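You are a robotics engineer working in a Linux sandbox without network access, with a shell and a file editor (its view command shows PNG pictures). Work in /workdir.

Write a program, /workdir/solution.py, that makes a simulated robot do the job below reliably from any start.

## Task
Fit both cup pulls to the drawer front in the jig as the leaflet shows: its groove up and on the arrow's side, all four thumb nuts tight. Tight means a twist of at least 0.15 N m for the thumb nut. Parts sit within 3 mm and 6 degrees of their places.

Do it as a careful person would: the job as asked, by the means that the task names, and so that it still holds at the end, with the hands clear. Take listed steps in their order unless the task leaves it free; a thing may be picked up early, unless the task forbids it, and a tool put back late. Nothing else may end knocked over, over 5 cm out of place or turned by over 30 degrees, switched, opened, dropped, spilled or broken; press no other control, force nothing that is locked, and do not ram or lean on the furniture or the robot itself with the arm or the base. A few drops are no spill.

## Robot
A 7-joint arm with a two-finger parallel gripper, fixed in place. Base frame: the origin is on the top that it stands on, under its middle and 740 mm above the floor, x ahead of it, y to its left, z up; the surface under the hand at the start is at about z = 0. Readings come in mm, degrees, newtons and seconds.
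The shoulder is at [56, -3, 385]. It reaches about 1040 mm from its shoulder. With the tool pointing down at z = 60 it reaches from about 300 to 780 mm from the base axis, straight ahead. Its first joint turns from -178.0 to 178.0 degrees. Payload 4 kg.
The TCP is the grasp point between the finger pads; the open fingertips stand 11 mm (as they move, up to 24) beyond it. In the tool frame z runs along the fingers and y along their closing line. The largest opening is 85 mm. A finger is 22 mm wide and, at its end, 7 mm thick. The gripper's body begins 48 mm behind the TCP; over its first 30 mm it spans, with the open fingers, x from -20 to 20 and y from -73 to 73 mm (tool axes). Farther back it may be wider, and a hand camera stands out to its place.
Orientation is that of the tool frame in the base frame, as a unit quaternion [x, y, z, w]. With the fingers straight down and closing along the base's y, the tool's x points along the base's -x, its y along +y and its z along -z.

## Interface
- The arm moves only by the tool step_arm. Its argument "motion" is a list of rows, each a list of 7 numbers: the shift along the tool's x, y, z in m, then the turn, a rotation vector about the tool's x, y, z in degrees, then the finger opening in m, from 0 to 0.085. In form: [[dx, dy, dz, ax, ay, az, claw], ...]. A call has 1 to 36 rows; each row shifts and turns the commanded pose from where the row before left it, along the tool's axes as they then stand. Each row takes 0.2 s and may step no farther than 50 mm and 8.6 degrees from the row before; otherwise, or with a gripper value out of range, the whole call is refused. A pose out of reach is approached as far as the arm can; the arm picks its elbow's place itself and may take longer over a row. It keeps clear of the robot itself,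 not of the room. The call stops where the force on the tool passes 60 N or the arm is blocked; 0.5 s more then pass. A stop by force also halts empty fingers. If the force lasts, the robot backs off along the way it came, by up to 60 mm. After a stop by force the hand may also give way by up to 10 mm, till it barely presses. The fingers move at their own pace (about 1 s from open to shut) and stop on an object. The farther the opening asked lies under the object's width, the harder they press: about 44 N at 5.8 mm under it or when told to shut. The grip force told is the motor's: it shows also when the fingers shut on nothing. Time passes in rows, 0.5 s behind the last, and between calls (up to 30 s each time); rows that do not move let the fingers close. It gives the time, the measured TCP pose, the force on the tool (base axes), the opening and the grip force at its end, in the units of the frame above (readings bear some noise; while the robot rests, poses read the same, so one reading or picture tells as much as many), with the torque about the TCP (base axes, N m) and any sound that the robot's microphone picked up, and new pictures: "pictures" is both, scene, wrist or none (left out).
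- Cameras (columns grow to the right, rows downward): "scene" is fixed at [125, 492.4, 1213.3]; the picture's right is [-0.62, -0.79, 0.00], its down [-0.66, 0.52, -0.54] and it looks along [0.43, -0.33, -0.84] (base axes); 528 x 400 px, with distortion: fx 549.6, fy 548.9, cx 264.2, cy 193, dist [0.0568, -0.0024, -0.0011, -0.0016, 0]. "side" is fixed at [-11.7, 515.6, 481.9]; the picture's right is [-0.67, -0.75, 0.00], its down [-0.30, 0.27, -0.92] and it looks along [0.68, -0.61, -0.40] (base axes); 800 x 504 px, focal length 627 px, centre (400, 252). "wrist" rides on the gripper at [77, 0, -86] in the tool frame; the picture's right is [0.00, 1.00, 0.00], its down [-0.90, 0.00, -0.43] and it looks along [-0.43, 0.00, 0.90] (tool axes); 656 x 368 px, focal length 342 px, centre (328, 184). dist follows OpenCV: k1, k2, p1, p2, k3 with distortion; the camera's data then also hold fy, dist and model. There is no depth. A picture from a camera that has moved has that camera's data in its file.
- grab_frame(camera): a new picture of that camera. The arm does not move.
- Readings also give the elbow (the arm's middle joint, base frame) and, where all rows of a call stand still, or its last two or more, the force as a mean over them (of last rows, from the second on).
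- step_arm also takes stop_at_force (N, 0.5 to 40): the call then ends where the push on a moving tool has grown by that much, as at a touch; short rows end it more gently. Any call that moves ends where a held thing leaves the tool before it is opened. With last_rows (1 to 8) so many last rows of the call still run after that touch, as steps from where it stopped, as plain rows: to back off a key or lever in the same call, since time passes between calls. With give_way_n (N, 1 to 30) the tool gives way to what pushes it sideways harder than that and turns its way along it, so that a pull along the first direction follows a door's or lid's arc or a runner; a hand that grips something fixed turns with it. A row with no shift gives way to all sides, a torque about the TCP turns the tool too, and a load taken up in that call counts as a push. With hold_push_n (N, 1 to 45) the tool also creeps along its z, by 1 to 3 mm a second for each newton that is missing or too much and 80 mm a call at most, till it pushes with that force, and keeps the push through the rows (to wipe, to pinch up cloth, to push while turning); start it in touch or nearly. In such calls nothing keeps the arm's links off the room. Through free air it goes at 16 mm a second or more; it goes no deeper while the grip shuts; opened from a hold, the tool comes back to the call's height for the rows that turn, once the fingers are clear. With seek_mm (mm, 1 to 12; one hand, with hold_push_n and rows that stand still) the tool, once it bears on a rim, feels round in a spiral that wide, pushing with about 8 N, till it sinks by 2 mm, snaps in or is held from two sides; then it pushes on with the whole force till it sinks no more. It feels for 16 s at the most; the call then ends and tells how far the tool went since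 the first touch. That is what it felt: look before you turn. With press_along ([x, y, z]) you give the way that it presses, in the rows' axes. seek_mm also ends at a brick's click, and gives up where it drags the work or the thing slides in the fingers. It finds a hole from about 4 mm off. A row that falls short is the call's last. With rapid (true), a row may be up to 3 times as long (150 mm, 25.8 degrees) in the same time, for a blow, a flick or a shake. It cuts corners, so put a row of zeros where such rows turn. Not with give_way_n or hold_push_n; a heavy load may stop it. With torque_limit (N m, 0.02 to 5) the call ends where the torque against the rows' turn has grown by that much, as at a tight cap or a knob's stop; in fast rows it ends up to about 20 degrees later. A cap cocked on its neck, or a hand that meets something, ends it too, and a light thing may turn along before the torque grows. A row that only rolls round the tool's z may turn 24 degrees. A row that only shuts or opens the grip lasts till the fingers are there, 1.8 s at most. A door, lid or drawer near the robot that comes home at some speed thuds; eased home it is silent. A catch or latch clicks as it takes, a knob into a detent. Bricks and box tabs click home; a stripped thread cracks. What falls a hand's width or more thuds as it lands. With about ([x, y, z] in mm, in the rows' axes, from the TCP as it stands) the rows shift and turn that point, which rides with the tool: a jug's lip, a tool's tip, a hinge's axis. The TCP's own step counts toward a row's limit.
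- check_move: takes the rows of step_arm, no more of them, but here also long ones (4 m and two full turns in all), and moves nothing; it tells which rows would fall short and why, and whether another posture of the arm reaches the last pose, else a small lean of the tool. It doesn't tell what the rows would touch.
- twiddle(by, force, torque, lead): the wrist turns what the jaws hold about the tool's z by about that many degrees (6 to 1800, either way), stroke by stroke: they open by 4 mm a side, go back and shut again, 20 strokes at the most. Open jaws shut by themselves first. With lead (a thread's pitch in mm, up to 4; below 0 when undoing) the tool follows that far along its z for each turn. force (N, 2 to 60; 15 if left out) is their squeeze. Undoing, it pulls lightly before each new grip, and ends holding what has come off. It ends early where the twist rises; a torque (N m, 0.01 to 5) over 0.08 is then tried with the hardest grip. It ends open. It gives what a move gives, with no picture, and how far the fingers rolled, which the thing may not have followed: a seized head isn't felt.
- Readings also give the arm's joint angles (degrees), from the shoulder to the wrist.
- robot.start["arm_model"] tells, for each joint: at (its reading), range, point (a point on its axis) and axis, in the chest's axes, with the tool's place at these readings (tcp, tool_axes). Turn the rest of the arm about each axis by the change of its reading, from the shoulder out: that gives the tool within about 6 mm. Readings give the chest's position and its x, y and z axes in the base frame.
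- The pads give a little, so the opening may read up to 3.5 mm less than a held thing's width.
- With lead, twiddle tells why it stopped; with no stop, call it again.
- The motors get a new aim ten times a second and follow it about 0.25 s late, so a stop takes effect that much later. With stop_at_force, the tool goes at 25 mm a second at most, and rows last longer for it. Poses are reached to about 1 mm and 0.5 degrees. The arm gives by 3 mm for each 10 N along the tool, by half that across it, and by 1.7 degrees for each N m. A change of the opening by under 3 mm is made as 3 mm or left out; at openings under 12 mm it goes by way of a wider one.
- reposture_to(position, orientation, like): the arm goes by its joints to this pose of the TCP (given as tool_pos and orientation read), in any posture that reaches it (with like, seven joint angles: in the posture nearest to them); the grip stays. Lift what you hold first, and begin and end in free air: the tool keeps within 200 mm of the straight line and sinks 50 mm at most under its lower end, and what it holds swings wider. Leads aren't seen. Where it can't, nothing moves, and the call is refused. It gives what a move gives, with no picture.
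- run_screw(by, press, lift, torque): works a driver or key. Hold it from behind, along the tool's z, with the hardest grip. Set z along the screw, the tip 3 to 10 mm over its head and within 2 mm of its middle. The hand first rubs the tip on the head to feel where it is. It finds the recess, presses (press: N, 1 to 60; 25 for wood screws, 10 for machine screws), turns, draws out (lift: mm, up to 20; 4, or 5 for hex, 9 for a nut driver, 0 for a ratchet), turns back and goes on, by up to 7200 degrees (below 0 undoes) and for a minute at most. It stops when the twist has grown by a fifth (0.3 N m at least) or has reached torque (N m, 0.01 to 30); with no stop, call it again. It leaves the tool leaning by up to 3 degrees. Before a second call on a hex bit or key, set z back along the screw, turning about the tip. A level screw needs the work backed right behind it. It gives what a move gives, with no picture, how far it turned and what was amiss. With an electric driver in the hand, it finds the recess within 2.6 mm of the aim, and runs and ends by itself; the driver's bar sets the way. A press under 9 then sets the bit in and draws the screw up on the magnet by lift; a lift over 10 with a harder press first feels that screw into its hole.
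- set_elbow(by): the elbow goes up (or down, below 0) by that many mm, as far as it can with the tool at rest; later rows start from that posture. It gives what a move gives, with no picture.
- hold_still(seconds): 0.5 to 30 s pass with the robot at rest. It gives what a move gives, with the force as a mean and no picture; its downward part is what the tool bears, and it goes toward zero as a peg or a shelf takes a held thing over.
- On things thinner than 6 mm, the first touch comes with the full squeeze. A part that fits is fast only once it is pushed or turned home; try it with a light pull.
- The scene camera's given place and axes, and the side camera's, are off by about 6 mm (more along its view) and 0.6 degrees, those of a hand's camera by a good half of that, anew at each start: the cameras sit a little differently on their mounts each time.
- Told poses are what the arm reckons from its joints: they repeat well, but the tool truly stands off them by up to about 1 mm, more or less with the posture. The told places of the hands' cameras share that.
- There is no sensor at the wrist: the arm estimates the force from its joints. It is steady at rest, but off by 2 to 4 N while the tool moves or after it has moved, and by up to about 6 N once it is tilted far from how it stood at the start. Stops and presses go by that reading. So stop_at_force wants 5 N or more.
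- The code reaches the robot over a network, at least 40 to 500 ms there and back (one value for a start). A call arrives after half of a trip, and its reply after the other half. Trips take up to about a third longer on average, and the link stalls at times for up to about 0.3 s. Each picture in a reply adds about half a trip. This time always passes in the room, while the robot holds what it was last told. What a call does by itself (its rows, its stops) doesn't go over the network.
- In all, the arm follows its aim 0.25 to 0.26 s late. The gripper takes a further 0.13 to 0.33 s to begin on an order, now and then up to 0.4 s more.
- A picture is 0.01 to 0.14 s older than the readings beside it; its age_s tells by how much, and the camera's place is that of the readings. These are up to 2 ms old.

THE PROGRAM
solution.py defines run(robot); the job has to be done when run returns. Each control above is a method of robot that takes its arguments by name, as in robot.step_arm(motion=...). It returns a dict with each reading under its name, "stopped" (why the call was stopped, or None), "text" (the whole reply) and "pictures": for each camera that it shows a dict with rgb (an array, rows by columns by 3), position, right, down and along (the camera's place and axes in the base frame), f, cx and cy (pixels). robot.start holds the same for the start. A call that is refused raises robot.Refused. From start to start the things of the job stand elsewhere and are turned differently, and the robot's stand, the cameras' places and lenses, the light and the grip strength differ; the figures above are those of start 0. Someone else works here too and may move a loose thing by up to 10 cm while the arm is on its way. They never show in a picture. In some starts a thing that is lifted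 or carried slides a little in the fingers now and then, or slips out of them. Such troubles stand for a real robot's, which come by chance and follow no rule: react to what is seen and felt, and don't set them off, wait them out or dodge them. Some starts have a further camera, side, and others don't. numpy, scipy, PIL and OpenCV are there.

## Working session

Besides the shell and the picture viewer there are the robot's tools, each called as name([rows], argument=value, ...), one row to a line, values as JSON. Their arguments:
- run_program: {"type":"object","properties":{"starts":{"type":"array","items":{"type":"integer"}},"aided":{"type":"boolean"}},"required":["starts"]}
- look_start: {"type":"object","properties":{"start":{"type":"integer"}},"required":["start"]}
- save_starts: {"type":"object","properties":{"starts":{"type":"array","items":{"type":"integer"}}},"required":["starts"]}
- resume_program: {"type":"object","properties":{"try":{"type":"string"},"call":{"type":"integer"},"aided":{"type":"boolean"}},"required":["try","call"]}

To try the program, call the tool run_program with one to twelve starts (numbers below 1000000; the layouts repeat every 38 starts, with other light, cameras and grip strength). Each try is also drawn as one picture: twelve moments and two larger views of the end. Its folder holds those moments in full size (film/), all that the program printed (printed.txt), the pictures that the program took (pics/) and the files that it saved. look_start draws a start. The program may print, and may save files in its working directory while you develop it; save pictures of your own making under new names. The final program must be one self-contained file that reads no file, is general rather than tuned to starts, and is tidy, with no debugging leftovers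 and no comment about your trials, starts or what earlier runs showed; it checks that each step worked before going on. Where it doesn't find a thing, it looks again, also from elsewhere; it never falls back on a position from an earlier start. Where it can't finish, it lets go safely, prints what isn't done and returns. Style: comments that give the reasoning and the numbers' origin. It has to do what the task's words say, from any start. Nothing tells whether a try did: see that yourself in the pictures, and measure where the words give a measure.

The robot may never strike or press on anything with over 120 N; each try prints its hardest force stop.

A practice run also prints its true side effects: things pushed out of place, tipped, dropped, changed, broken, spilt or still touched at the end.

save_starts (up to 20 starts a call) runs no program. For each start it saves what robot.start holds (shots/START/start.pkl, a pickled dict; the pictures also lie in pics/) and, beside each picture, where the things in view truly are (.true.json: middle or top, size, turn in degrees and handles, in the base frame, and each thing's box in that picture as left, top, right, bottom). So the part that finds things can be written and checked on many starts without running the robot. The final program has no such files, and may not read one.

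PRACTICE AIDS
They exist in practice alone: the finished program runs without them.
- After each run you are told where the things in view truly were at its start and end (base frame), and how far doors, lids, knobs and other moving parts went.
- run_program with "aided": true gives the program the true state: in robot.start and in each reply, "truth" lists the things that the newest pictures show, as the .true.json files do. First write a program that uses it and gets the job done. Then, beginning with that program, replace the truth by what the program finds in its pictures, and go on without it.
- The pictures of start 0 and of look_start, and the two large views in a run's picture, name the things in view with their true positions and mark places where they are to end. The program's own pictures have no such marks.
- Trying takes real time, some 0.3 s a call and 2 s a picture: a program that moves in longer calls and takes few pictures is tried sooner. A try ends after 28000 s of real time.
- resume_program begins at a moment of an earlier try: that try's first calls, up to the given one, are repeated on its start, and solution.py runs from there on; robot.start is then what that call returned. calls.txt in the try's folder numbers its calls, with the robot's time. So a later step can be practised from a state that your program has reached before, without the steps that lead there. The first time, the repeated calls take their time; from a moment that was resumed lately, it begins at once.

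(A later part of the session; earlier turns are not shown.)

run_program(starts=[88,89,90,91,92,93,94,95,96,97,98,99])

```text
start 88: the program ran to its end; ended at 1472 s after 299 calls; force stops 0; side effects: none; picture: runs/041_start88/film.png
truly, at the start (base frame, mm): drawer front middle [600.0, -143.0, 27.0], turned -180.0 degrees; copper cup pull middle [865.0, -90.0, 41.0], turned -180.0 degrees; copper cup pull middle [865.0, 25.0, 41.0], turned -180.0 degrees; thick washer middle [365.0, -110.0, 19.0], turned -180.0 degrees; thick washer middle [305.0, -110.0, 19.0], turned -180.0 degrees; thick washer middle [365.0, -55.0, 19.0], turned -180.0 degrees; thick washer middle [305.0, -55.0, 19.0], turned -180.0 degrees; thumb nut middle [355.0, 33.0, 16.0], turned -133.0 degrees; thumb nut middle [305.0, 15.0, 16.0], turned 180.0 degrees; thumb nut middle [365.0, 75.0, 16.0], turned 180.0 degrees; thumb nut middle [288.0, 73.0, 16.0], turned -34.0 degrees; pull jig middle [600.0, -40.0, 32.0], turned -180.0 degrees; drawer project board middle [600.0, -20.0, 19.0], turned -180.0 degrees; drawer leaflet middle [618.0, -359.0, 133.0], turned -169.0 degrees
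truly, at the end (base frame, mm): drawer front middle [602.0, -40.0, 63.0], turned -180.0 degrees; copper cup pull middle [676.0, -40.0, 57.0], turned 180.0 degrees; copper cup pull middle [526.0, -40.0, 57.0], turned 179.0 degrees; thick washer middle [644.0, -45.0, 72.0], turned 166.0 degrees; thick washer middle [494.0, -46.0, 72.0], turned 165.0 degrees; thick washer middle [708.0, -46.0, 72.0], turned 163.0 degrees; thick washer middle [558.0, -46.0, 72.0], turned 162.0 degrees; thumb nut middle [558.0, -46.0, 80.0], turned -177.0 degrees; thumb nut middle [644.0, -46.0, 80.0], turned 151.0 degrees; thumb nut middle [708.0, -46.0, 80.0], turned 104.0 degrees; thumb nut middle [494.0, -45.0, 80.0], turned -79.0 degrees; pull jig middle [600.0, -40.0, 32.0], turned 180.0 degrees; drawer project board middle [600.0, -20.0, 19.0], turned 180.0 degrees
Done.

start 89: the program ran to its end; ended at 1460 s after 295 calls; force stops 0; side effects: none; picture: runs/041_start89/film.png
truly, at the start (base frame, mm): drawer front middle [600.0, -143.0, 27.0], turned -180.0 degrees; copper cup pull middle [865.0, -90.0, 41.0], turned -180.0 degrees; copper cup pull middle [865.0, 25.0, 41.0], turned -180.0 degrees; thick washer middle [365.0, -110.0, 19.0], turned -180.0 degrees; thick washer middle [305.0, -110.0, 19.0], turned -180.0 degrees; thick washer middle [365.0, -55.0, 19.0], turned -180.0 degrees; thick washer middle [305.0, -55.0, 19.0], turned -180.0 degrees; thumb nut middle [365.0, 15.0, 16.0], turned 180.0 degrees; thumb nut middle [305.0, 15.0, 16.0], turned 180.0 degrees; thumb nut middle [365.0, 75.0, 16.0], turned 180.0 degrees; thumb nut middle [305.0, 75.0, 16.0], turned 180.0 degrees; pull jig middle [600.0, -40.0, 32.0], turned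 -180.0 degrees; drawer project board middle [600.0, -20.0, 19.0], turned -180.0 degrees; drawer leaflet middle [611.0, -338.0, 133.0], turned 176.0 degrees
truly, at the end (base frame, mm): drawer front middle [601.0, -41.0, 63.0], turned -180.0 degrees; copper cup pull middle [675.0, -40.0, 57.0], turned 180.0 degrees; copper cup pull middle [525.0, -40.0, 57.0], turned 180.0 degrees; thick washer middle [643.0, -46.0, 72.0], turned -169.0 degrees; thick washer middle [493.0, -47.0, 72.0], turned 166.0 degrees; thick washer middle [707.0, -47.0, 72.0], turned 178.0 degrees; thick washer middle [557.0, -47.0, 72.0], turned 162.0 degrees; thumb nut middle [706.0, -47.0, 80.0], turned 142.0 degrees; thumb nut middle [557.0, -46.0, 80.0], turned 135.0 degrees; thumb nut middle [642.0, -46.0, 80.0], turned 134.0 degrees; thumb nut middle [493.0, -46.0, 80.0], turned 117.0 degrees; pull jig middle [600.0, -40.0, 32.0], turned 180.0 degrees; drawer project board middle [600.0, -20.0, 19.0], turned 180.0 degrees
Done.

start 90: the program ran to its end; ended at 1562 s after 298 calls; force stops 0; side effects: none; picture: runs/041_start90/film.png
truly, at the start (base frame, mm): drawer front middle [600.0, -143.0, 27.0], turned -180.0 degrees; copper cup pull middle [865.0, -90.0, 41.0], turned -180.0 degrees; copper cup pull middle [865.0, 25.0, 41.0], turned -180.0 degrees; thick washer middle [365.0, -110.0, 19.0], turned -180.0 degrees; thick washer middle [305.0, -110.0, 19.0], turned -180.0 degrees; thick washer middle [365.0, -55.0, 19.0], turned -180.0 degrees; thick washer middle [305.0, -55.0, 19.0], turned -180.0 degrees; thumb nut middle [365.0, 15.0, 16.0], turned 180.0 degrees; thumb nut middle [305.0, 15.0, 16.0], turned 180.0 degrees; thumb nut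 middle [365.0, 75.0, 16.0], turned 180.0 degrees; thumb nut middle [305.0, 75.0, 16.0], turned 180.0 degrees; pull jig middle [600.0, -40.0, 32.0], turned -180.0 degrees; drawer project board middle [600.0, -20.0, 19.0], turned -180.0 degrees
truly, at the end (base frame, mm): drawer front middle [600.0, -40.0, 63.0], turned -179.0 degrees; copper cup pull middle [674.0, -40.0, 57.0], turned 180.0 degrees; copper cup pull middle [524.0, -40.0, 57.0], turned 180.0 degrees; thick washer middle [643.0, -46.0, 72.0], turned 165.0 degrees; thick washer middle [492.0, -47.0, 72.0], turned -177.0 degrees; thick washer middle [707.0, -46.0, 72.0], turned 165.0 degrees; thick washer middle [557.0, -47.0, 72.0], turned 162.0 degrees; thumb nut middle [492.0, -46.0, 80.0], turned 136.0 degrees; thumb nut middle [642.0, -46.0, 80.0], turned 135.0 degrees; thumb nut middle [706.0, -46.0, 80.0], turned 122.0 degrees; thumb nut middle [556.0, -46.0, 80.0], turned 121.0 degrees; pull jig middle [600.0, -40.0, 32.0], turned 180.0 degrees; drawer project board middle [600.0, -20.0, 19.0], turned 180.0 degrees
Done.

start 91: the program ran to its end; ended at 1570 s after 321 calls; force stops 0; side effects: none; picture: runs/041_start91/film.png
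truly, at the start (base frame, mm): drawer front middle [650.0, -193.0, 27.0], turned -180.0 degrees; copper cup pull middle [915.0, -140.0, 41.0], turned -180.0 degrees; copper cup pull middle [915.0, -25.0, 41.0], turned -180.0 degrees; thick washer middle [415.0, -160.0, 19.0], turned -180.0 degrees; thick washer middle [355.0, -160.0, 19.0], turned -180.0 degrees; thick washer middle [415.0, -105.0, 19.0], turned -180.0 degrees; thick washer middle [355.0, -105.0, 19.0], turned -180.0 degrees; thumb nut middle [415.0, -35.0, 16.0], turned 180.0 degrees; thumb nut middle [355.0, -35.0, 16.0], turned 180.0 degrees; thumb nut middle [415.0, 25.0, 16.0], turned 180.0 degrees; thumb nut middle [337.0, 11.0, 16.0], turned -161.0 degrees; drawer leaflet middle [699.0, -417.0, 133.0], turned 168.0 degrees; pull jig middle [650.0, -90.0, 32.0], turned -180.0 degrees; drawer project board middle [650.0, -70.0, 19.0], turned -180.0 degrees
truly, at the end (base frame, mm): drawer front middle [651.0, -90.0, 63.0], turned -180.0 degrees; copper cup pull middle [725.0, -90.0, 57.0], turned 180.0 degrees; copper cup pull middle [575.0, -90.0, 57.0], turned 180.0 degrees; thick washer middle [694.0, -96.0, 72.0], turned 166.0 degrees; thick washer middle [543.0, -96.0, 72.0], turned 167.0 degrees; thick washer middle [758.0, -95.0, 72.0], turned 165.0 degrees; thick washer middle [607.0, -97.0, 72.0], turned 133.0 degrees; thumb nut middle [757.0, -96.0, 80.0], turned 135.0 degrees; thumb nut middle [607.0, -96.0, 80.0], turned 134.0 degrees; thumb nut middle [693.0, -96.0, 80.0], turned 134.0 degrees; thumb nut middle [543.0, -96.0, 80.0], turned 153.0 degrees; pull jig middle [650.0, -90.0, 32.0], turned 180.0 degrees; drawer project board middle [650.0, -70.0, 19.0], turned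 180.0 degrees
Setback: a move fell short (stopped in row 7: the held thing left the tool; the commanded pose is now the measured one).
Done.

start 92: the program ran to its end; ended at 1513 s after 317 calls; force stops 0; side effects: none; picture: runs/041_start92/film.png
truly, at the start (base frame, mm): drawer front middle [600.0, -143.0, 27.0], turned -180.0 degrees; copper cup pull middle [865.0, -90.0, 41.0], turned -180.0 degrees; copper cup pull middle [865.0, 25.0, 41.0], turned -180.0 degrees; thick washer middle [365.0, -110.0, 19.0], turned -180.0 degrees; thick washer middle [305.0, -110.0, 19.0], turned -180.0 degrees; thick washer middle [365.0, -55.0, 19.0], turned -180.0 degrees; thick washer middle [305.0, -55.0, 19.0], turned -180.0 degrees; thumb nut middle [365.0, 15.0, 16.0], turned 180.0 degrees; thumb nut middle [305.0, 15.0, 16.0], turned 180.0 degrees; thumb nut middle [346.0, 57.0, 16.0], turned -85.0 degrees; thumb nut middle [305.0, 75.0, 16.0], turned 180.0 degrees; pull jig middle [600.0, -40.0, 32.0], turned -180.0 degrees; drawer project board middle [600.0, -20.0, 19.0], turned -180.0 degrees; drawer leaflet middle [519.0, -368.0, 133.0], turned 179.0 degrees
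truly, at the end (base frame, mm): drawer front middle [601.0, -41.0, 63.0], turned -180.0 degrees; copper cup pull middle [675.0, -40.0, 57.0], turned 180.0 degrees; copper cup pull middle [525.0, -40.0, 57.0], turned 180.0 degrees; thick washer middle [644.0, -46.0, 72.0], turned -173.0 degrees; thick washer middle [494.0, -46.0, 72.0], turned 164.0 degrees; thick washer middle [708.0, -46.0, 72.0], turned 162.0 degrees; thick washer middle [558.0, -46.0, 72.0], turned 169.0 degrees; thumb nut middle [707.0, -46.0, 80.0], turned 112.0 degrees; thumb nut middle [493.0, -46.0, 80.0], turned 134.0 degrees; thumb nut middle [643.0, -45.0, 80.0], turned -146.0 degrees; thumb nut middle [557.0, -46.0, 80.0], turned 114.0 degrees; pull jig middle [600.0, -40.0, 32.0], turned 180.0 degrees; drawer project board middle [600.0, -20.0, 19.0], turned 180.0 degrees
Setback: a move fell short (stopped in row 4: the held thing left the tool; the commanded pose is now the measured one).
Done.

start 93: the program ran to its end; ended at 1486 s after 299 calls; force stops 0; side effects: none; picture: runs/041_start93/film.png
truly, at the start (base frame, mm): drawer front middle [650.0, -193.0, 27.0], turned -180.0 degrees; copper cup pull middle [915.0, -140.0, 41.0], turned -180.0 degrees; copper cup pull middle [915.0, -25.0, 41.0], turned -180.0 degrees; thick washer middle [415.0, -160.0, 19.0], turned -180.0 degrees; thick washer middle [355.0, -160.0, 19.0], turned -180.0 degrees; thick washer middle [415.0, -105.0, 19.0], turned -180.0 degrees; thick washer middle [355.0, -105.0, 19.0], turned -180.0 degrees; thumb nut middle [415.0, -35.0, 16.0], turned 180.0 degrees; thumb nut middle [355.0, -35.0, 16.0], turned 180.0 degrees; thumb nut middle [399.0, 36.0, 16.0],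 turned -154.0 degrees; thumb nut middle [342.0, 23.0, 16.0], turned -19.0 degrees; pull jig middle [650.0, -90.0, 32.0], turned -180.0 degrees; drawer project board middle [650.0, -70.0, 19.0], turned -180.0 degrees
truly, at the end (base frame, mm): drawer front middle [651.0, -90.0, 63.0], turned 179.0 degrees; copper cup pull middle [725.0, -90.0, 57.0], turned 180.0 degrees; copper cup pull middle [575.0, -90.0, 57.0], turned 180.0 degrees; thick washer middle [693.0, -95.0, 72.0], turned 169.0 degrees; thick washer middle [543.0, -96.0, 72.0], turned 166.0 degrees; thick washer middle [757.0, -96.0, 72.0], turned 177.0 degrees; thick washer middle [607.0, -95.0, 72.0], turned 165.0 degrees; thumb nut middle [757.0, -96.0, 80.0], turned 146.0 degrees; thumb nut middle [693.0, -96.0, 80.0], turned 146.0 degrees; thumb nut middle [543.0, -96.0, 80.0], turned -169.0 degrees; thumb nut middle [607.0, -96.0, 80.0], turned -52.0 degrees; pull jig middle [650.0, -90.0, 32.0], turned 180.0 degrees; drawer project board middle [650.0, -70.0, 19.0], turned 180.0 degrees
Setback: the thumb nut isn't seen where it was.
Done.

start 94: the program ran to its end; ended at 1548 s after 328 calls; force stops 0; side effects: none; picture: runs/041_start94/film.png
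truly, at the start (base frame, mm): drawer front middle [600.0, -193.0, 27.0], turned -180.0 degrees; copper cup pull middle [865.0, -140.0, 41.0], turned -180.0 degrees; copper cup pull middle [865.0, -25.0, 41.0], turned -180.0 degrees; thick washer middle [365.0, -160.0, 19.0], turned -180.0 degrees; thick washer middle [305.0, -160.0, 19.0], turned -180.0 degrees; thick washer middle [365.0, -105.0, 19.0], turned -180.0 degrees; thick washer middle [305.0, -105.0, 19.0], turned -180.0 degrees; thumb nut middle [365.0, -35.0, 16.0], turned 180.0 degrees; thumb nut middle [305.0, -35.0, 16.0], turned 180.0 degrees; thumb nut middle [365.0, 25.0, 16.0], turned 180.0 degrees; thumb nut middle [303.0, 10.0, 16.0], turned -90.0 degrees; drawer leaflet middle [575.0, -418.0, 133.0], turned 166.0 degrees; pull jig middle [600.0, -90.0, 32.0], turned -180.0 degrees
truly, at the end (base frame, mm): drawer front middle [601.0, -91.0, 63.0], turned 179.0 degrees; copper cup pull middle [675.0, -91.0, 57.0], turned 179.0 degrees; copper cup pull middle [525.0, -90.0, 57.0], turned 180.0 degrees; thick washer middle [643.0, -97.0, 72.0], turned -175.0 degrees; thick washer middle [493.0, -95.0, 72.0], turned 171.0 degrees; thick washer middle [707.0, -98.0, 72.0], turned 165.0 degrees; thick washer middle [557.0, -96.0, 72.0], turned 165.0 degrees; thumb nut middle [707.0, -97.0, 80.0], turned 145.0 degrees; thumb nut middle [643.0, -96.0, 80.0], turned 143.0 degrees; thumb nut middle [557.0, -96.0, 80.0], turned 97.0 degrees; thumb nut middle [493.0, -96.0, 80.0], turned -129.0 degrees; pull jig middle [600.0, -90.0, 32.0], turned 180.0 degrees; drawer project board middle [600.0, -70.0, 19.0], turned 180.0 degrees
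Setback: a move fell short (stopped in row 5: the held thing left the tool; the commanded pose is now the measured one).
Done.

start 95: the program ran to its end; ended at 1552 s after 322 calls; force stops 0; side effects: none; picture: runs/041_start95/film.png
truly, at the start (base frame, mm): drawer front middle [650.0, -43.0, 27.0], turned -180.0 degrees; copper cup pull middle [915.0, 10.0, 41.0], turned -180.0 degrees; copper cup pull middle [915.0, 125.0, 41.0], turned -180.0 degrees; thick washer middle [415.0, -10.0, 19.0], turned -180.0 degrees; thick washer middle [355.0, -10.0, 19.0], turned -180.0 degrees; thick washer middle [415.0, 45.0, 19.0], turned -180.0 degrees; thick washer middle [355.0, 45.0, 19.0], turned -180.0 degrees; thumb nut middle [415.0, 115.0, 16.0], turned 180.0 degrees; thumb nut middle [355.0, 115.0, 16.0], turned 180.0 degrees; thumb nut middle [415.0, 175.0, 16.0], turned 180.0 degrees; thumb nut middle [355.0, 175.0, 16.0], turned 180.0 degrees; drawer leaflet middle [587.0, -238.0, 133.0], turned -170.0 degrees
truly, at the end (base frame, mm): drawer front middle [650.0, 60.0, 63.0], turned -180.0 degrees; copper cup pull middle [725.0, 60.0, 57.0], turned 179.0 degrees; copper cup pull middle [574.0, 61.0, 57.0], turned 179.0 degrees; thick washer middle [693.0, 54.0, 72.0], turned 179.0 degrees; thick washer middle [543.0, 55.0, 72.0], turned -165.0 degrees; thick washer middle [757.0, 54.0, 72.0], turned 179.0 degrees; thick washer middle [607.0, 54.0, 72.0], turned -170.0 degrees; thumb nut middle [757.0, 54.0, 80.0], turned 146.0 degrees; thumb nut middle [606.0, 54.0, 80.0], turned 158.0 degrees; thumb nut middle [693.0, 54.0, 80.0], turned 138.0 degrees; thumb nut middle [542.0, 55.0, 80.0], turned 152.0 degrees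; pull jig middle [650.0, 60.0, 32.0], turned 180.0 degrees; drawer project board middle [650.0, 80.0, 19.0], turned 180.0 degrees
Done.

start 96: the program ran to its end; ended at 1502 s after 304 calls; force stops 0; side effects: none; picture: runs/041_start96/film.png
truly, at the start (base frame, mm): drawer front middle [600.0, -143.0, 27.0], turned -180.0 degrees; copper cup pull middle [865.0, -90.0, 41.0], turned -180.0 degrees; copper cup pull middle [865.0, 25.0, 41.0], turned -180.0 degrees; thick washer middle [365.0, -110.0, 19.0], turned -180.0 degrees; thick washer middle [305.0, -110.0, 19.0], turned -180.0 degrees; thick washer middle [365.0, -55.0, 19.0], turned -180.0 degrees; thick washer middle [305.0, -55.0, 19.0], turned -180.0 degrees; thumb nut middle [365.0, 15.0, 16.0], turned 180.0 degrees; thumb nut middle [305.0, 15.0, 16.0], turned 180.0 degrees; thumb nut middle [365.0, 75.0, 16.0], turned 180.0 degrees; thumb nut middle [305.0, 75.0, 16.0], turned 180.0 degrees; pull jig middle [600.0, -40.0, 32.0], turned -180.0 degrees; drawer project board middle [600.0, -20.0, 19.0], turned -180.0 degrees
truly, at the end (base frame, mm): drawer front middle [601.0, -41.0, 63.0], turned 180.0 degrees; copper cup pull middle [675.0, -40.0, 57.0], turned 179.0 degrees; copper cup pull middle [525.0, -40.0, 57.0], turned 179.0 degrees; thick washer middle [644.0, -46.0, 72.0], turned -170.0 degrees; thick washer middle [494.0, -46.0, 72.0], turned 164.0 degrees; thick washer middle [708.0, -47.0, 72.0], turned 180.0 degrees; thick washer middle [558.0, -46.0, 72.0], turned 165.0 degrees; thumb nut middle [707.0, -47.0, 80.0], turned 145.0 degrees; thumb nut middle [557.0, -47.0, 80.0], turned 135.0 degrees; thumb nut middle [643.0, -46.0, 80.0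], turned 130.0 degrees; thumb nut middle [493.0, -46.0, 80.0], turned 114.0 degrees; pull jig middle [600.0, -40.0, 32.0], turned 180.0 degrees; drawer project board middle [600.0, -20.0, 19.0], turned 180.0 degrees
Done.

start 97: the program ran to its end; ended at 1594 s after 335 calls; force stops 0; side effects: none; picture: runs/041_start97/film.png
truly, at the start (base frame, mm): drawer front middle [600.0, -193.0, 27.0], turned -180.0 degrees; copper cup pull middle [865.0, -140.0, 41.0], turned -180.0 degrees; copper cup pull middle [865.0, -25.0, 41.0], turned -180.0 degrees; thick washer middle [365.0, -160.0, 19.0], turned -180.0 degrees; thick washer middle [305.0, -160.0, 19.0], turned -180.0 degrees; thick washer middle [365.0, -105.0, 19.0], turned -180.0 degrees; thick washer middle [305.0, -105.0, 19.0], turned -180.0 degrees; thumb nut middle [365.0, -35.0, 16.0], turned 180.0 degrees; thumb nut middle [305.0, -35.0, 16.0], turned 180.0 degrees; thumb nut middle [365.0, 25.0, 16.0], turned 180.0 degrees; thumb nut middle [300.0, 14.0, 16.0], turned 81.0 degrees
truly, at the end (base frame, mm): drawer front middle [601.0, -91.0, 63.0], turned -180.0 degrees; copper cup pull middle [675.0, -90.0, 57.0], turned 180.0 degrees; copper cup pull middle [525.0, -90.0, 57.0], turned 179.0 degrees; thick washer middle [644.0, -96.0, 72.0], turned 179.0 degrees; thick washer middle [494.0, -96.0, 72.0], turned -178.0 degrees; thick washer middle [708.0, -96.0, 72.0], turned 179.0 degrees; thick washer middle [558.0, -96.0, 72.0], turned -180.0 degrees; thumb nut middle [707.0, -96.0, 80.0], turned 158.0 degrees; thumb nut middle [493.0, -96.0, 80.0], turned 163.0 degrees; thumb nut middle [557.0, -96.0, 80.0], turned 152.0 degrees; thumb nut middle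 [643.0, -95.0, 80.0], turned 100.0 degrees; pull jig middle [600.0, -90.0, 32.0], turned 180.0 degrees; drawer project board middle [600.0, -70.0, 19.0], turned 180.0 degrees
Setback: a move fell short (stopped in row 2: the held thing left the tool; the commanded pose is now the measured one).
Setback: a move fell short (stopped in row 5: the held thing left the tool; the commanded pose is now the measured one).
Setback: a move fell short (stopped in row 6: the held thing left the tool; the commanded pose is now the measured one).
Done.

start 98: the program ran to its end; ended at 1536 s after 316 calls; force stops 0; side effects: none; picture: runs/041_start98/film.png
truly, at the start (base frame, mm): drawer front middle [650.0, -143.0, 27.0], turned -180.0 degrees; copper cup pull middle [915.0, -90.0, 41.0], turned -180.0 degrees; copper cup pull middle [915.0, 25.0, 41.0], turned -180.0 degrees; thick washer middle [415.0, -110.0, 19.0], turned -180.0 degrees; thick washer middle [355.0, -110.0, 19.0], turned -180.0 degrees; thick washer middle [415.0, -55.0, 19.0], turned -180.0 degrees; thick washer middle [355.0, -55.0, 19.0], turned -180.0 degrees; thumb nut middle [415.0, 15.0, 16.0], turned 180.0 degrees; thumb nut middle [355.0, 15.0, 16.0], turned 180.0 degrees; thumb nut middle [415.0, 75.0, 16.0], turned 180.0 degrees; thumb nut middle [355.0, 75.0, 16.0], turned 180.0 degrees; pull jig middle [650.0, -40.0, 32.0], turned -180.0 degrees; drawer project board middle [650.0, -20.0, 19.0], turned -180.0 degrees
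truly, at the end (base frame, mm): drawer front middle [650.0, -40.0, 63.0], turned 180.0 degrees; copper cup pull middle [725.0, -40.0, 57.0], turned 179.0 degrees; copper cup pull middle [575.0, -39.0, 57.0], turned 180.0 degrees; thick washer middle [693.0, -46.0, 72.0], turned 179.0 degrees; thick washer middle [543.0, -45.0, 72.0], turned 167.0 degrees; thick washer middle [757.0, -47.0, 72.0], turned 175.0 degrees; thick washer middle [607.0, -46.0, 72.0], turned 164.0 degrees; thumb nut middle [543.0, -45.0, 80.0], turned 136.0 degrees; thumb nut middle [693.0, -45.0, 80.0], turned 176.0 degrees; thumb nut middle [757.0, -46.0, 80.0], turned 144.0 degrees; thumb nut middle [607.0, -45.0, 80.0], turned 139.0 degrees; pull jig middle [650.0, -40.0, 32.0], turned 180.0 degrees; drawer project board middle [650.0, -20.0, 19.0], turned 180.0 degrees
Setback: a move fell short (stopped in row 6: the held thing left the tool; the commanded pose is now the measured one).
Setback: the fingers didn't close on the thumb nut as meant.
Done.

start 99: the program ran to its end; ended at 1495 s after 310 calls; force stops 0; side effects: none; picture: runs/041_start99/film.png
truly, at the start (base frame, mm): drawer front middle [650.0, -193.0, 27.0], turned -180.0 degrees; copper cup pull middle [915.0, -140.0, 41.0], turned -180.0 degrees; copper cup pull middle [915.0, -25.0, 41.0], turned -180.0 degrees; thick washer middle [415.0, -160.0, 19.0], turned -180.0 degrees; thick washer middle [355.0, -160.0, 19.0], turned -180.0 degrees; thick washer middle [415.0, -105.0, 19.0], turned -180.0 degrees; thick washer middle [355.0, -105.0, 19.0], turned -180.0 degrees; thumb nut middle [415.0, -35.0, 16.0], turned 180.0 degrees; thumb nut middle [355.0, -35.0, 16.0], turned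 180.0 degrees; thumb nut middle [428.0, 37.0, 16.0], turned 158.0 degrees; thumb nut middle [355.0, 25.0, 16.0], turned 180.0 degrees; pull jig middle [650.0, -90.0, 32.0], turned -180.0 degrees; drawer project board middle [650.0, -70.0, 19.0], turned -180.0 degrees
truly, at the end (base frame, mm): drawer front middle [650.0, -91.0, 63.0], turned 180.0 degrees; copper cup pull middle [725.0, -91.0, 57.0], turned 180.0 degrees; copper cup pull middle [575.0, -90.0, 57.0], turned 179.0 degrees; thick washer middle [693.0, -96.0, 72.0], turned -178.0 degrees; thick washer middle [543.0, -96.0, 72.0], turned -174.0 degrees; thick washer middle [757.0, -96.0, 72.0], turned -158.0 degrees; thick washer middle [607.0, -97.0, 72.0], turned 178.0 degrees; thumb nut middle [757.0, -97.0, 80.0], turned 162.0 degrees; thumb nut middle [607.0, -96.0, 80.0], turned 170.0 degrees; thumb nut middle [693.0, -96.0, 80.0], turned 143.0 degrees; thumb nut middle [543.0, -96.0, 80.0], turned 164.0 degrees; pull jig middle [650.0, -90.0, 32.0], turned 180.0 degrees; drawer project board middle [650.0, -70.0, 19.0], turned 180.0 degrees
Done.
```

```bash
cd /workdir; cat runs/041_start95/trace.txt | grep -v twiddle | head -80; for s in 88 89 90 91 92 93 94 95 96 97 98 99; do echo $s $(grep -c "torque asked" runs/041_start$s/trace.txt) $(grep -c "rub" runs/041_start$s/trace.txt) $(grep -c "sits False" runs/041_start$s/trace.txt) $(grep -c "None hint" runs/041_start$s/trace.txt) $(grep -c "park" runs/041_start$s/trace.txt) $(grep "heard" runs/041_start$s/trace.txt | tr '\n' ' '); done
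```

```text
#9 jig (650.3 60.3 -0.2|-0.0 -0.0 -0.0) mount (-1.8 -3.2 -0.1|0.2 -0.1 -0.1)
#13 survey [2, 1, 4, 4] 2
#15 measure pull (915.3 10.8 38.6|0.2 -0.3 -0.1) 
#19  took lean 25 roll 0 w 42.0 cost 0
#21  SLID (-1.7 -0.1 2.5|-0.1 1.0 -0.1)
#23  seat (-0.1 0.2 -0.1|0.0 0.0 -0.0)
#28  in (0.0 0.2 0.9|-0.2 0.0 -0.0)
#33 measure pull (725.4 60.6 54.2|-0.1 0.6 0.4) 
#33  sits True (0.1 0.3 -0.2|-0.1 0.6 0.4)
#35 measure pull (915.2 125.6 39.1|0.1 -0.2 -0.7) 
#39  took lean 30 roll 8 w 42.0 cost 0
#43  seat (0.2 0.2 -0.3|-0.0 -0.0 -0.0)
#60  rub False
#60  in (-0.2 0.1 1.2|-0.4 -0.3 -0.0)
#65 measure pull (575.3 60.4 54.7|-0.1 -0.2 0.3) 
#65  sits True (0.0 0.1 0.4|-0.1 -0.2 0.3)
#67 measure front (650.2 -42.7 34.9|0.0 0.0 -0.3) 
#71  took lean 0 roll -4 w 58.0 cost 0
#74  seat (0.0 0.2 0.0|0.0 0.0 0.0)
#79  in (0.8 0.5 1.0|-0.3 -0.2 0.0)
#84 measure front (649.7 60.9 70.9|0.1 -0.1 -0.1) 
#84  sits True (-0.6 0.6 0.6|0.1 -0.1 -0.1)
#86 measure washer (415.1 45.3 19.9|0.0 -1.0 -0.3) 
#90  took lean 0 roll 7 w 17.9 cost 0
#92  seat (0.3 0.3 -0.0|0.0 0.0 0.0)
#96  in (0.6 0.4 3.9|-89.8 0.0 -0.0)
#101 measure washer (757.6 54.7 73.8|-89.8 0.7 -0.7) 
#101  sits True (0.3 0.4 0.5|-89.8 0.7 -0.7)
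#103 measure washer (415.2 -9.7 20.0|-0.0 -0.7 0.2) 
#107  took lean 0 roll -2 w 17.9 cost 15
#109  seat (-0.2 0.8 0.0|0.0 0.0 0.0)
#114  in (-0.3 0.7 3.7|90.1 0.1 -0.2)
#119 measure washer (692.7 55.0 73.9|-0.0 -0.1 0.8) 
#119  sits True (-0.6 0.6 0.6|0.0 -0.1 0.8)
#121 measure washer (355.1 45.0 19.9|0.0 -1.2 0.1) 
#125  took lean 0 roll 4 w 17.9 cost 0
#127  seat (-1.8 0.0 0.0|0.0 0.0 0.0)
#132  in (-1.5 0.4 5.2|105.2 -0.1 -0.3)
#137 measure washer (606.5 53.8 74.0|0.0 -0.9 -0.3) 
#137  sits True (-0.8 -0.5 0.7|0.0 -0.9 -0.3)
#139 measure washer (355.1 -9.8 20.0|-0.0 -0.6 0.4) 
#143  took lean 0 roll -2 w 17.9 cost 0
#145  seat (-0.3 0.5 0.0|0.0 0.0 0.0)
#150  in (-0.0 0.4 4.3|105.1 0.1 0.1)
#155 measure washer (543.2 55.4 73.8|0.0 -1.2 -0.3) 
#155  sits True (-0.1 1.1 0.5|0.0 -1.2 -0.3)
#157 measure nut (415.3 115.2 21.9|150.5 -0.3 0.8) 
#161  took lean 0 roll 2 w 21.2 cost 0
#164  seat (-0.1 0.4 0.0|0.0 0.0 0.0)
#169  in (-0.0 0.6 5.1|-90.0 0.1 -0.0)
#174 measure nut (757.1 55.1 91.6|0.0 -3.2 0.1) 
#174  sits True (-0.2 0.7 5.3|0.1 -3.2 0.1)
#187 measure nut (756.4 54.3 86.3|-0.2 -1.9 1.2) 
#187  sits True (-0.9 0.0 -0.1|-0.2 -1.9 1.2)
#189 measure nut (415.2 175.3 22.4|0.1 -0.8 0.0) 
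#193  took lean 0 roll -3 w 22.0 cost 0
#196  seat (-0.2 0.3 0.0|0.0 0.0 0.0)
#201  in (-0.2 0.2 5.5|-90.1 -0.1 -0.0)
#206 measure nut (692.9 55.0 91.4|-89.9 -0.7 0.8) 
#206  sits True (-0.4 0.7 5.1|-89.9 -0.7 0.8)
#219 measure nut (693.4 55.3 86.5|-89.9 -3.0 -2.1) 
#219  sits True (0.1 0.9 0.1|-89.9 -3.0 -2.1)
#221 measure nut (355.4 115.4 22.5|179.6 -0.4 1.2) 
#225  took lean 0 roll 3 w 21.6 cost 0
#228  seat (-0.5 0.5 0.0|0.0 0.0 0.0)
#233  in (-0.2 0.5 5.0|105.3 0.3 -0.2)
#238 measure nut (606.5 54.8 90.8|-0.1 -0.1 -0.8) 
#238  sits True (-0.7 0.5 4.5|-0.1 -0.0 -0.8)
#251 measure nut (606.9 54.6 86.7|0.1 2.3 -2.5) 
#251  sits True (-0.4 0.3 0.3|0.2 2.3 -2.5)
#253 measure nut (355.2 175.4 22.1|-152.6 -0.5 -0.9) 
#257  took lean 0 roll 5 w 22.0 cost 0
#260  seat (0.7 0.6 -0.0|0.0 0.0 0.0)
#273  rub True
#274  in (-0.9 0.8 5.4|104.9 0.1 0.2)
#279 measure nut (542.5 55.1 91.1|0.1 -1.4 -0.5) 
#279  sits True (-0.8 0.8 4.8|0.1 -1.4 -0.5)
#292 measure nut (542.3 55.3 86.7|0.1 -0.8 -0.5) 
#292  sits True (-0.9 1.0 0.4|0.1 -0.8 -0.5)
#299 measure nut (756.5 54.3 86.1|-0.1 -1.6 0.9) 
88 8 3 0 0 0
89 8 1 0 0 0
90 8 3 0 0 0
91 8 1 0 1 0
92 8 2 0 0 0
93 8 1 0 0 0
94 8 2 0 2 0
95 8 2 0 0 0
96 8 1 0 1 0
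97 8 1 0 0 0
98 8 1 0 3 0
99 8 1 0 0 0
```

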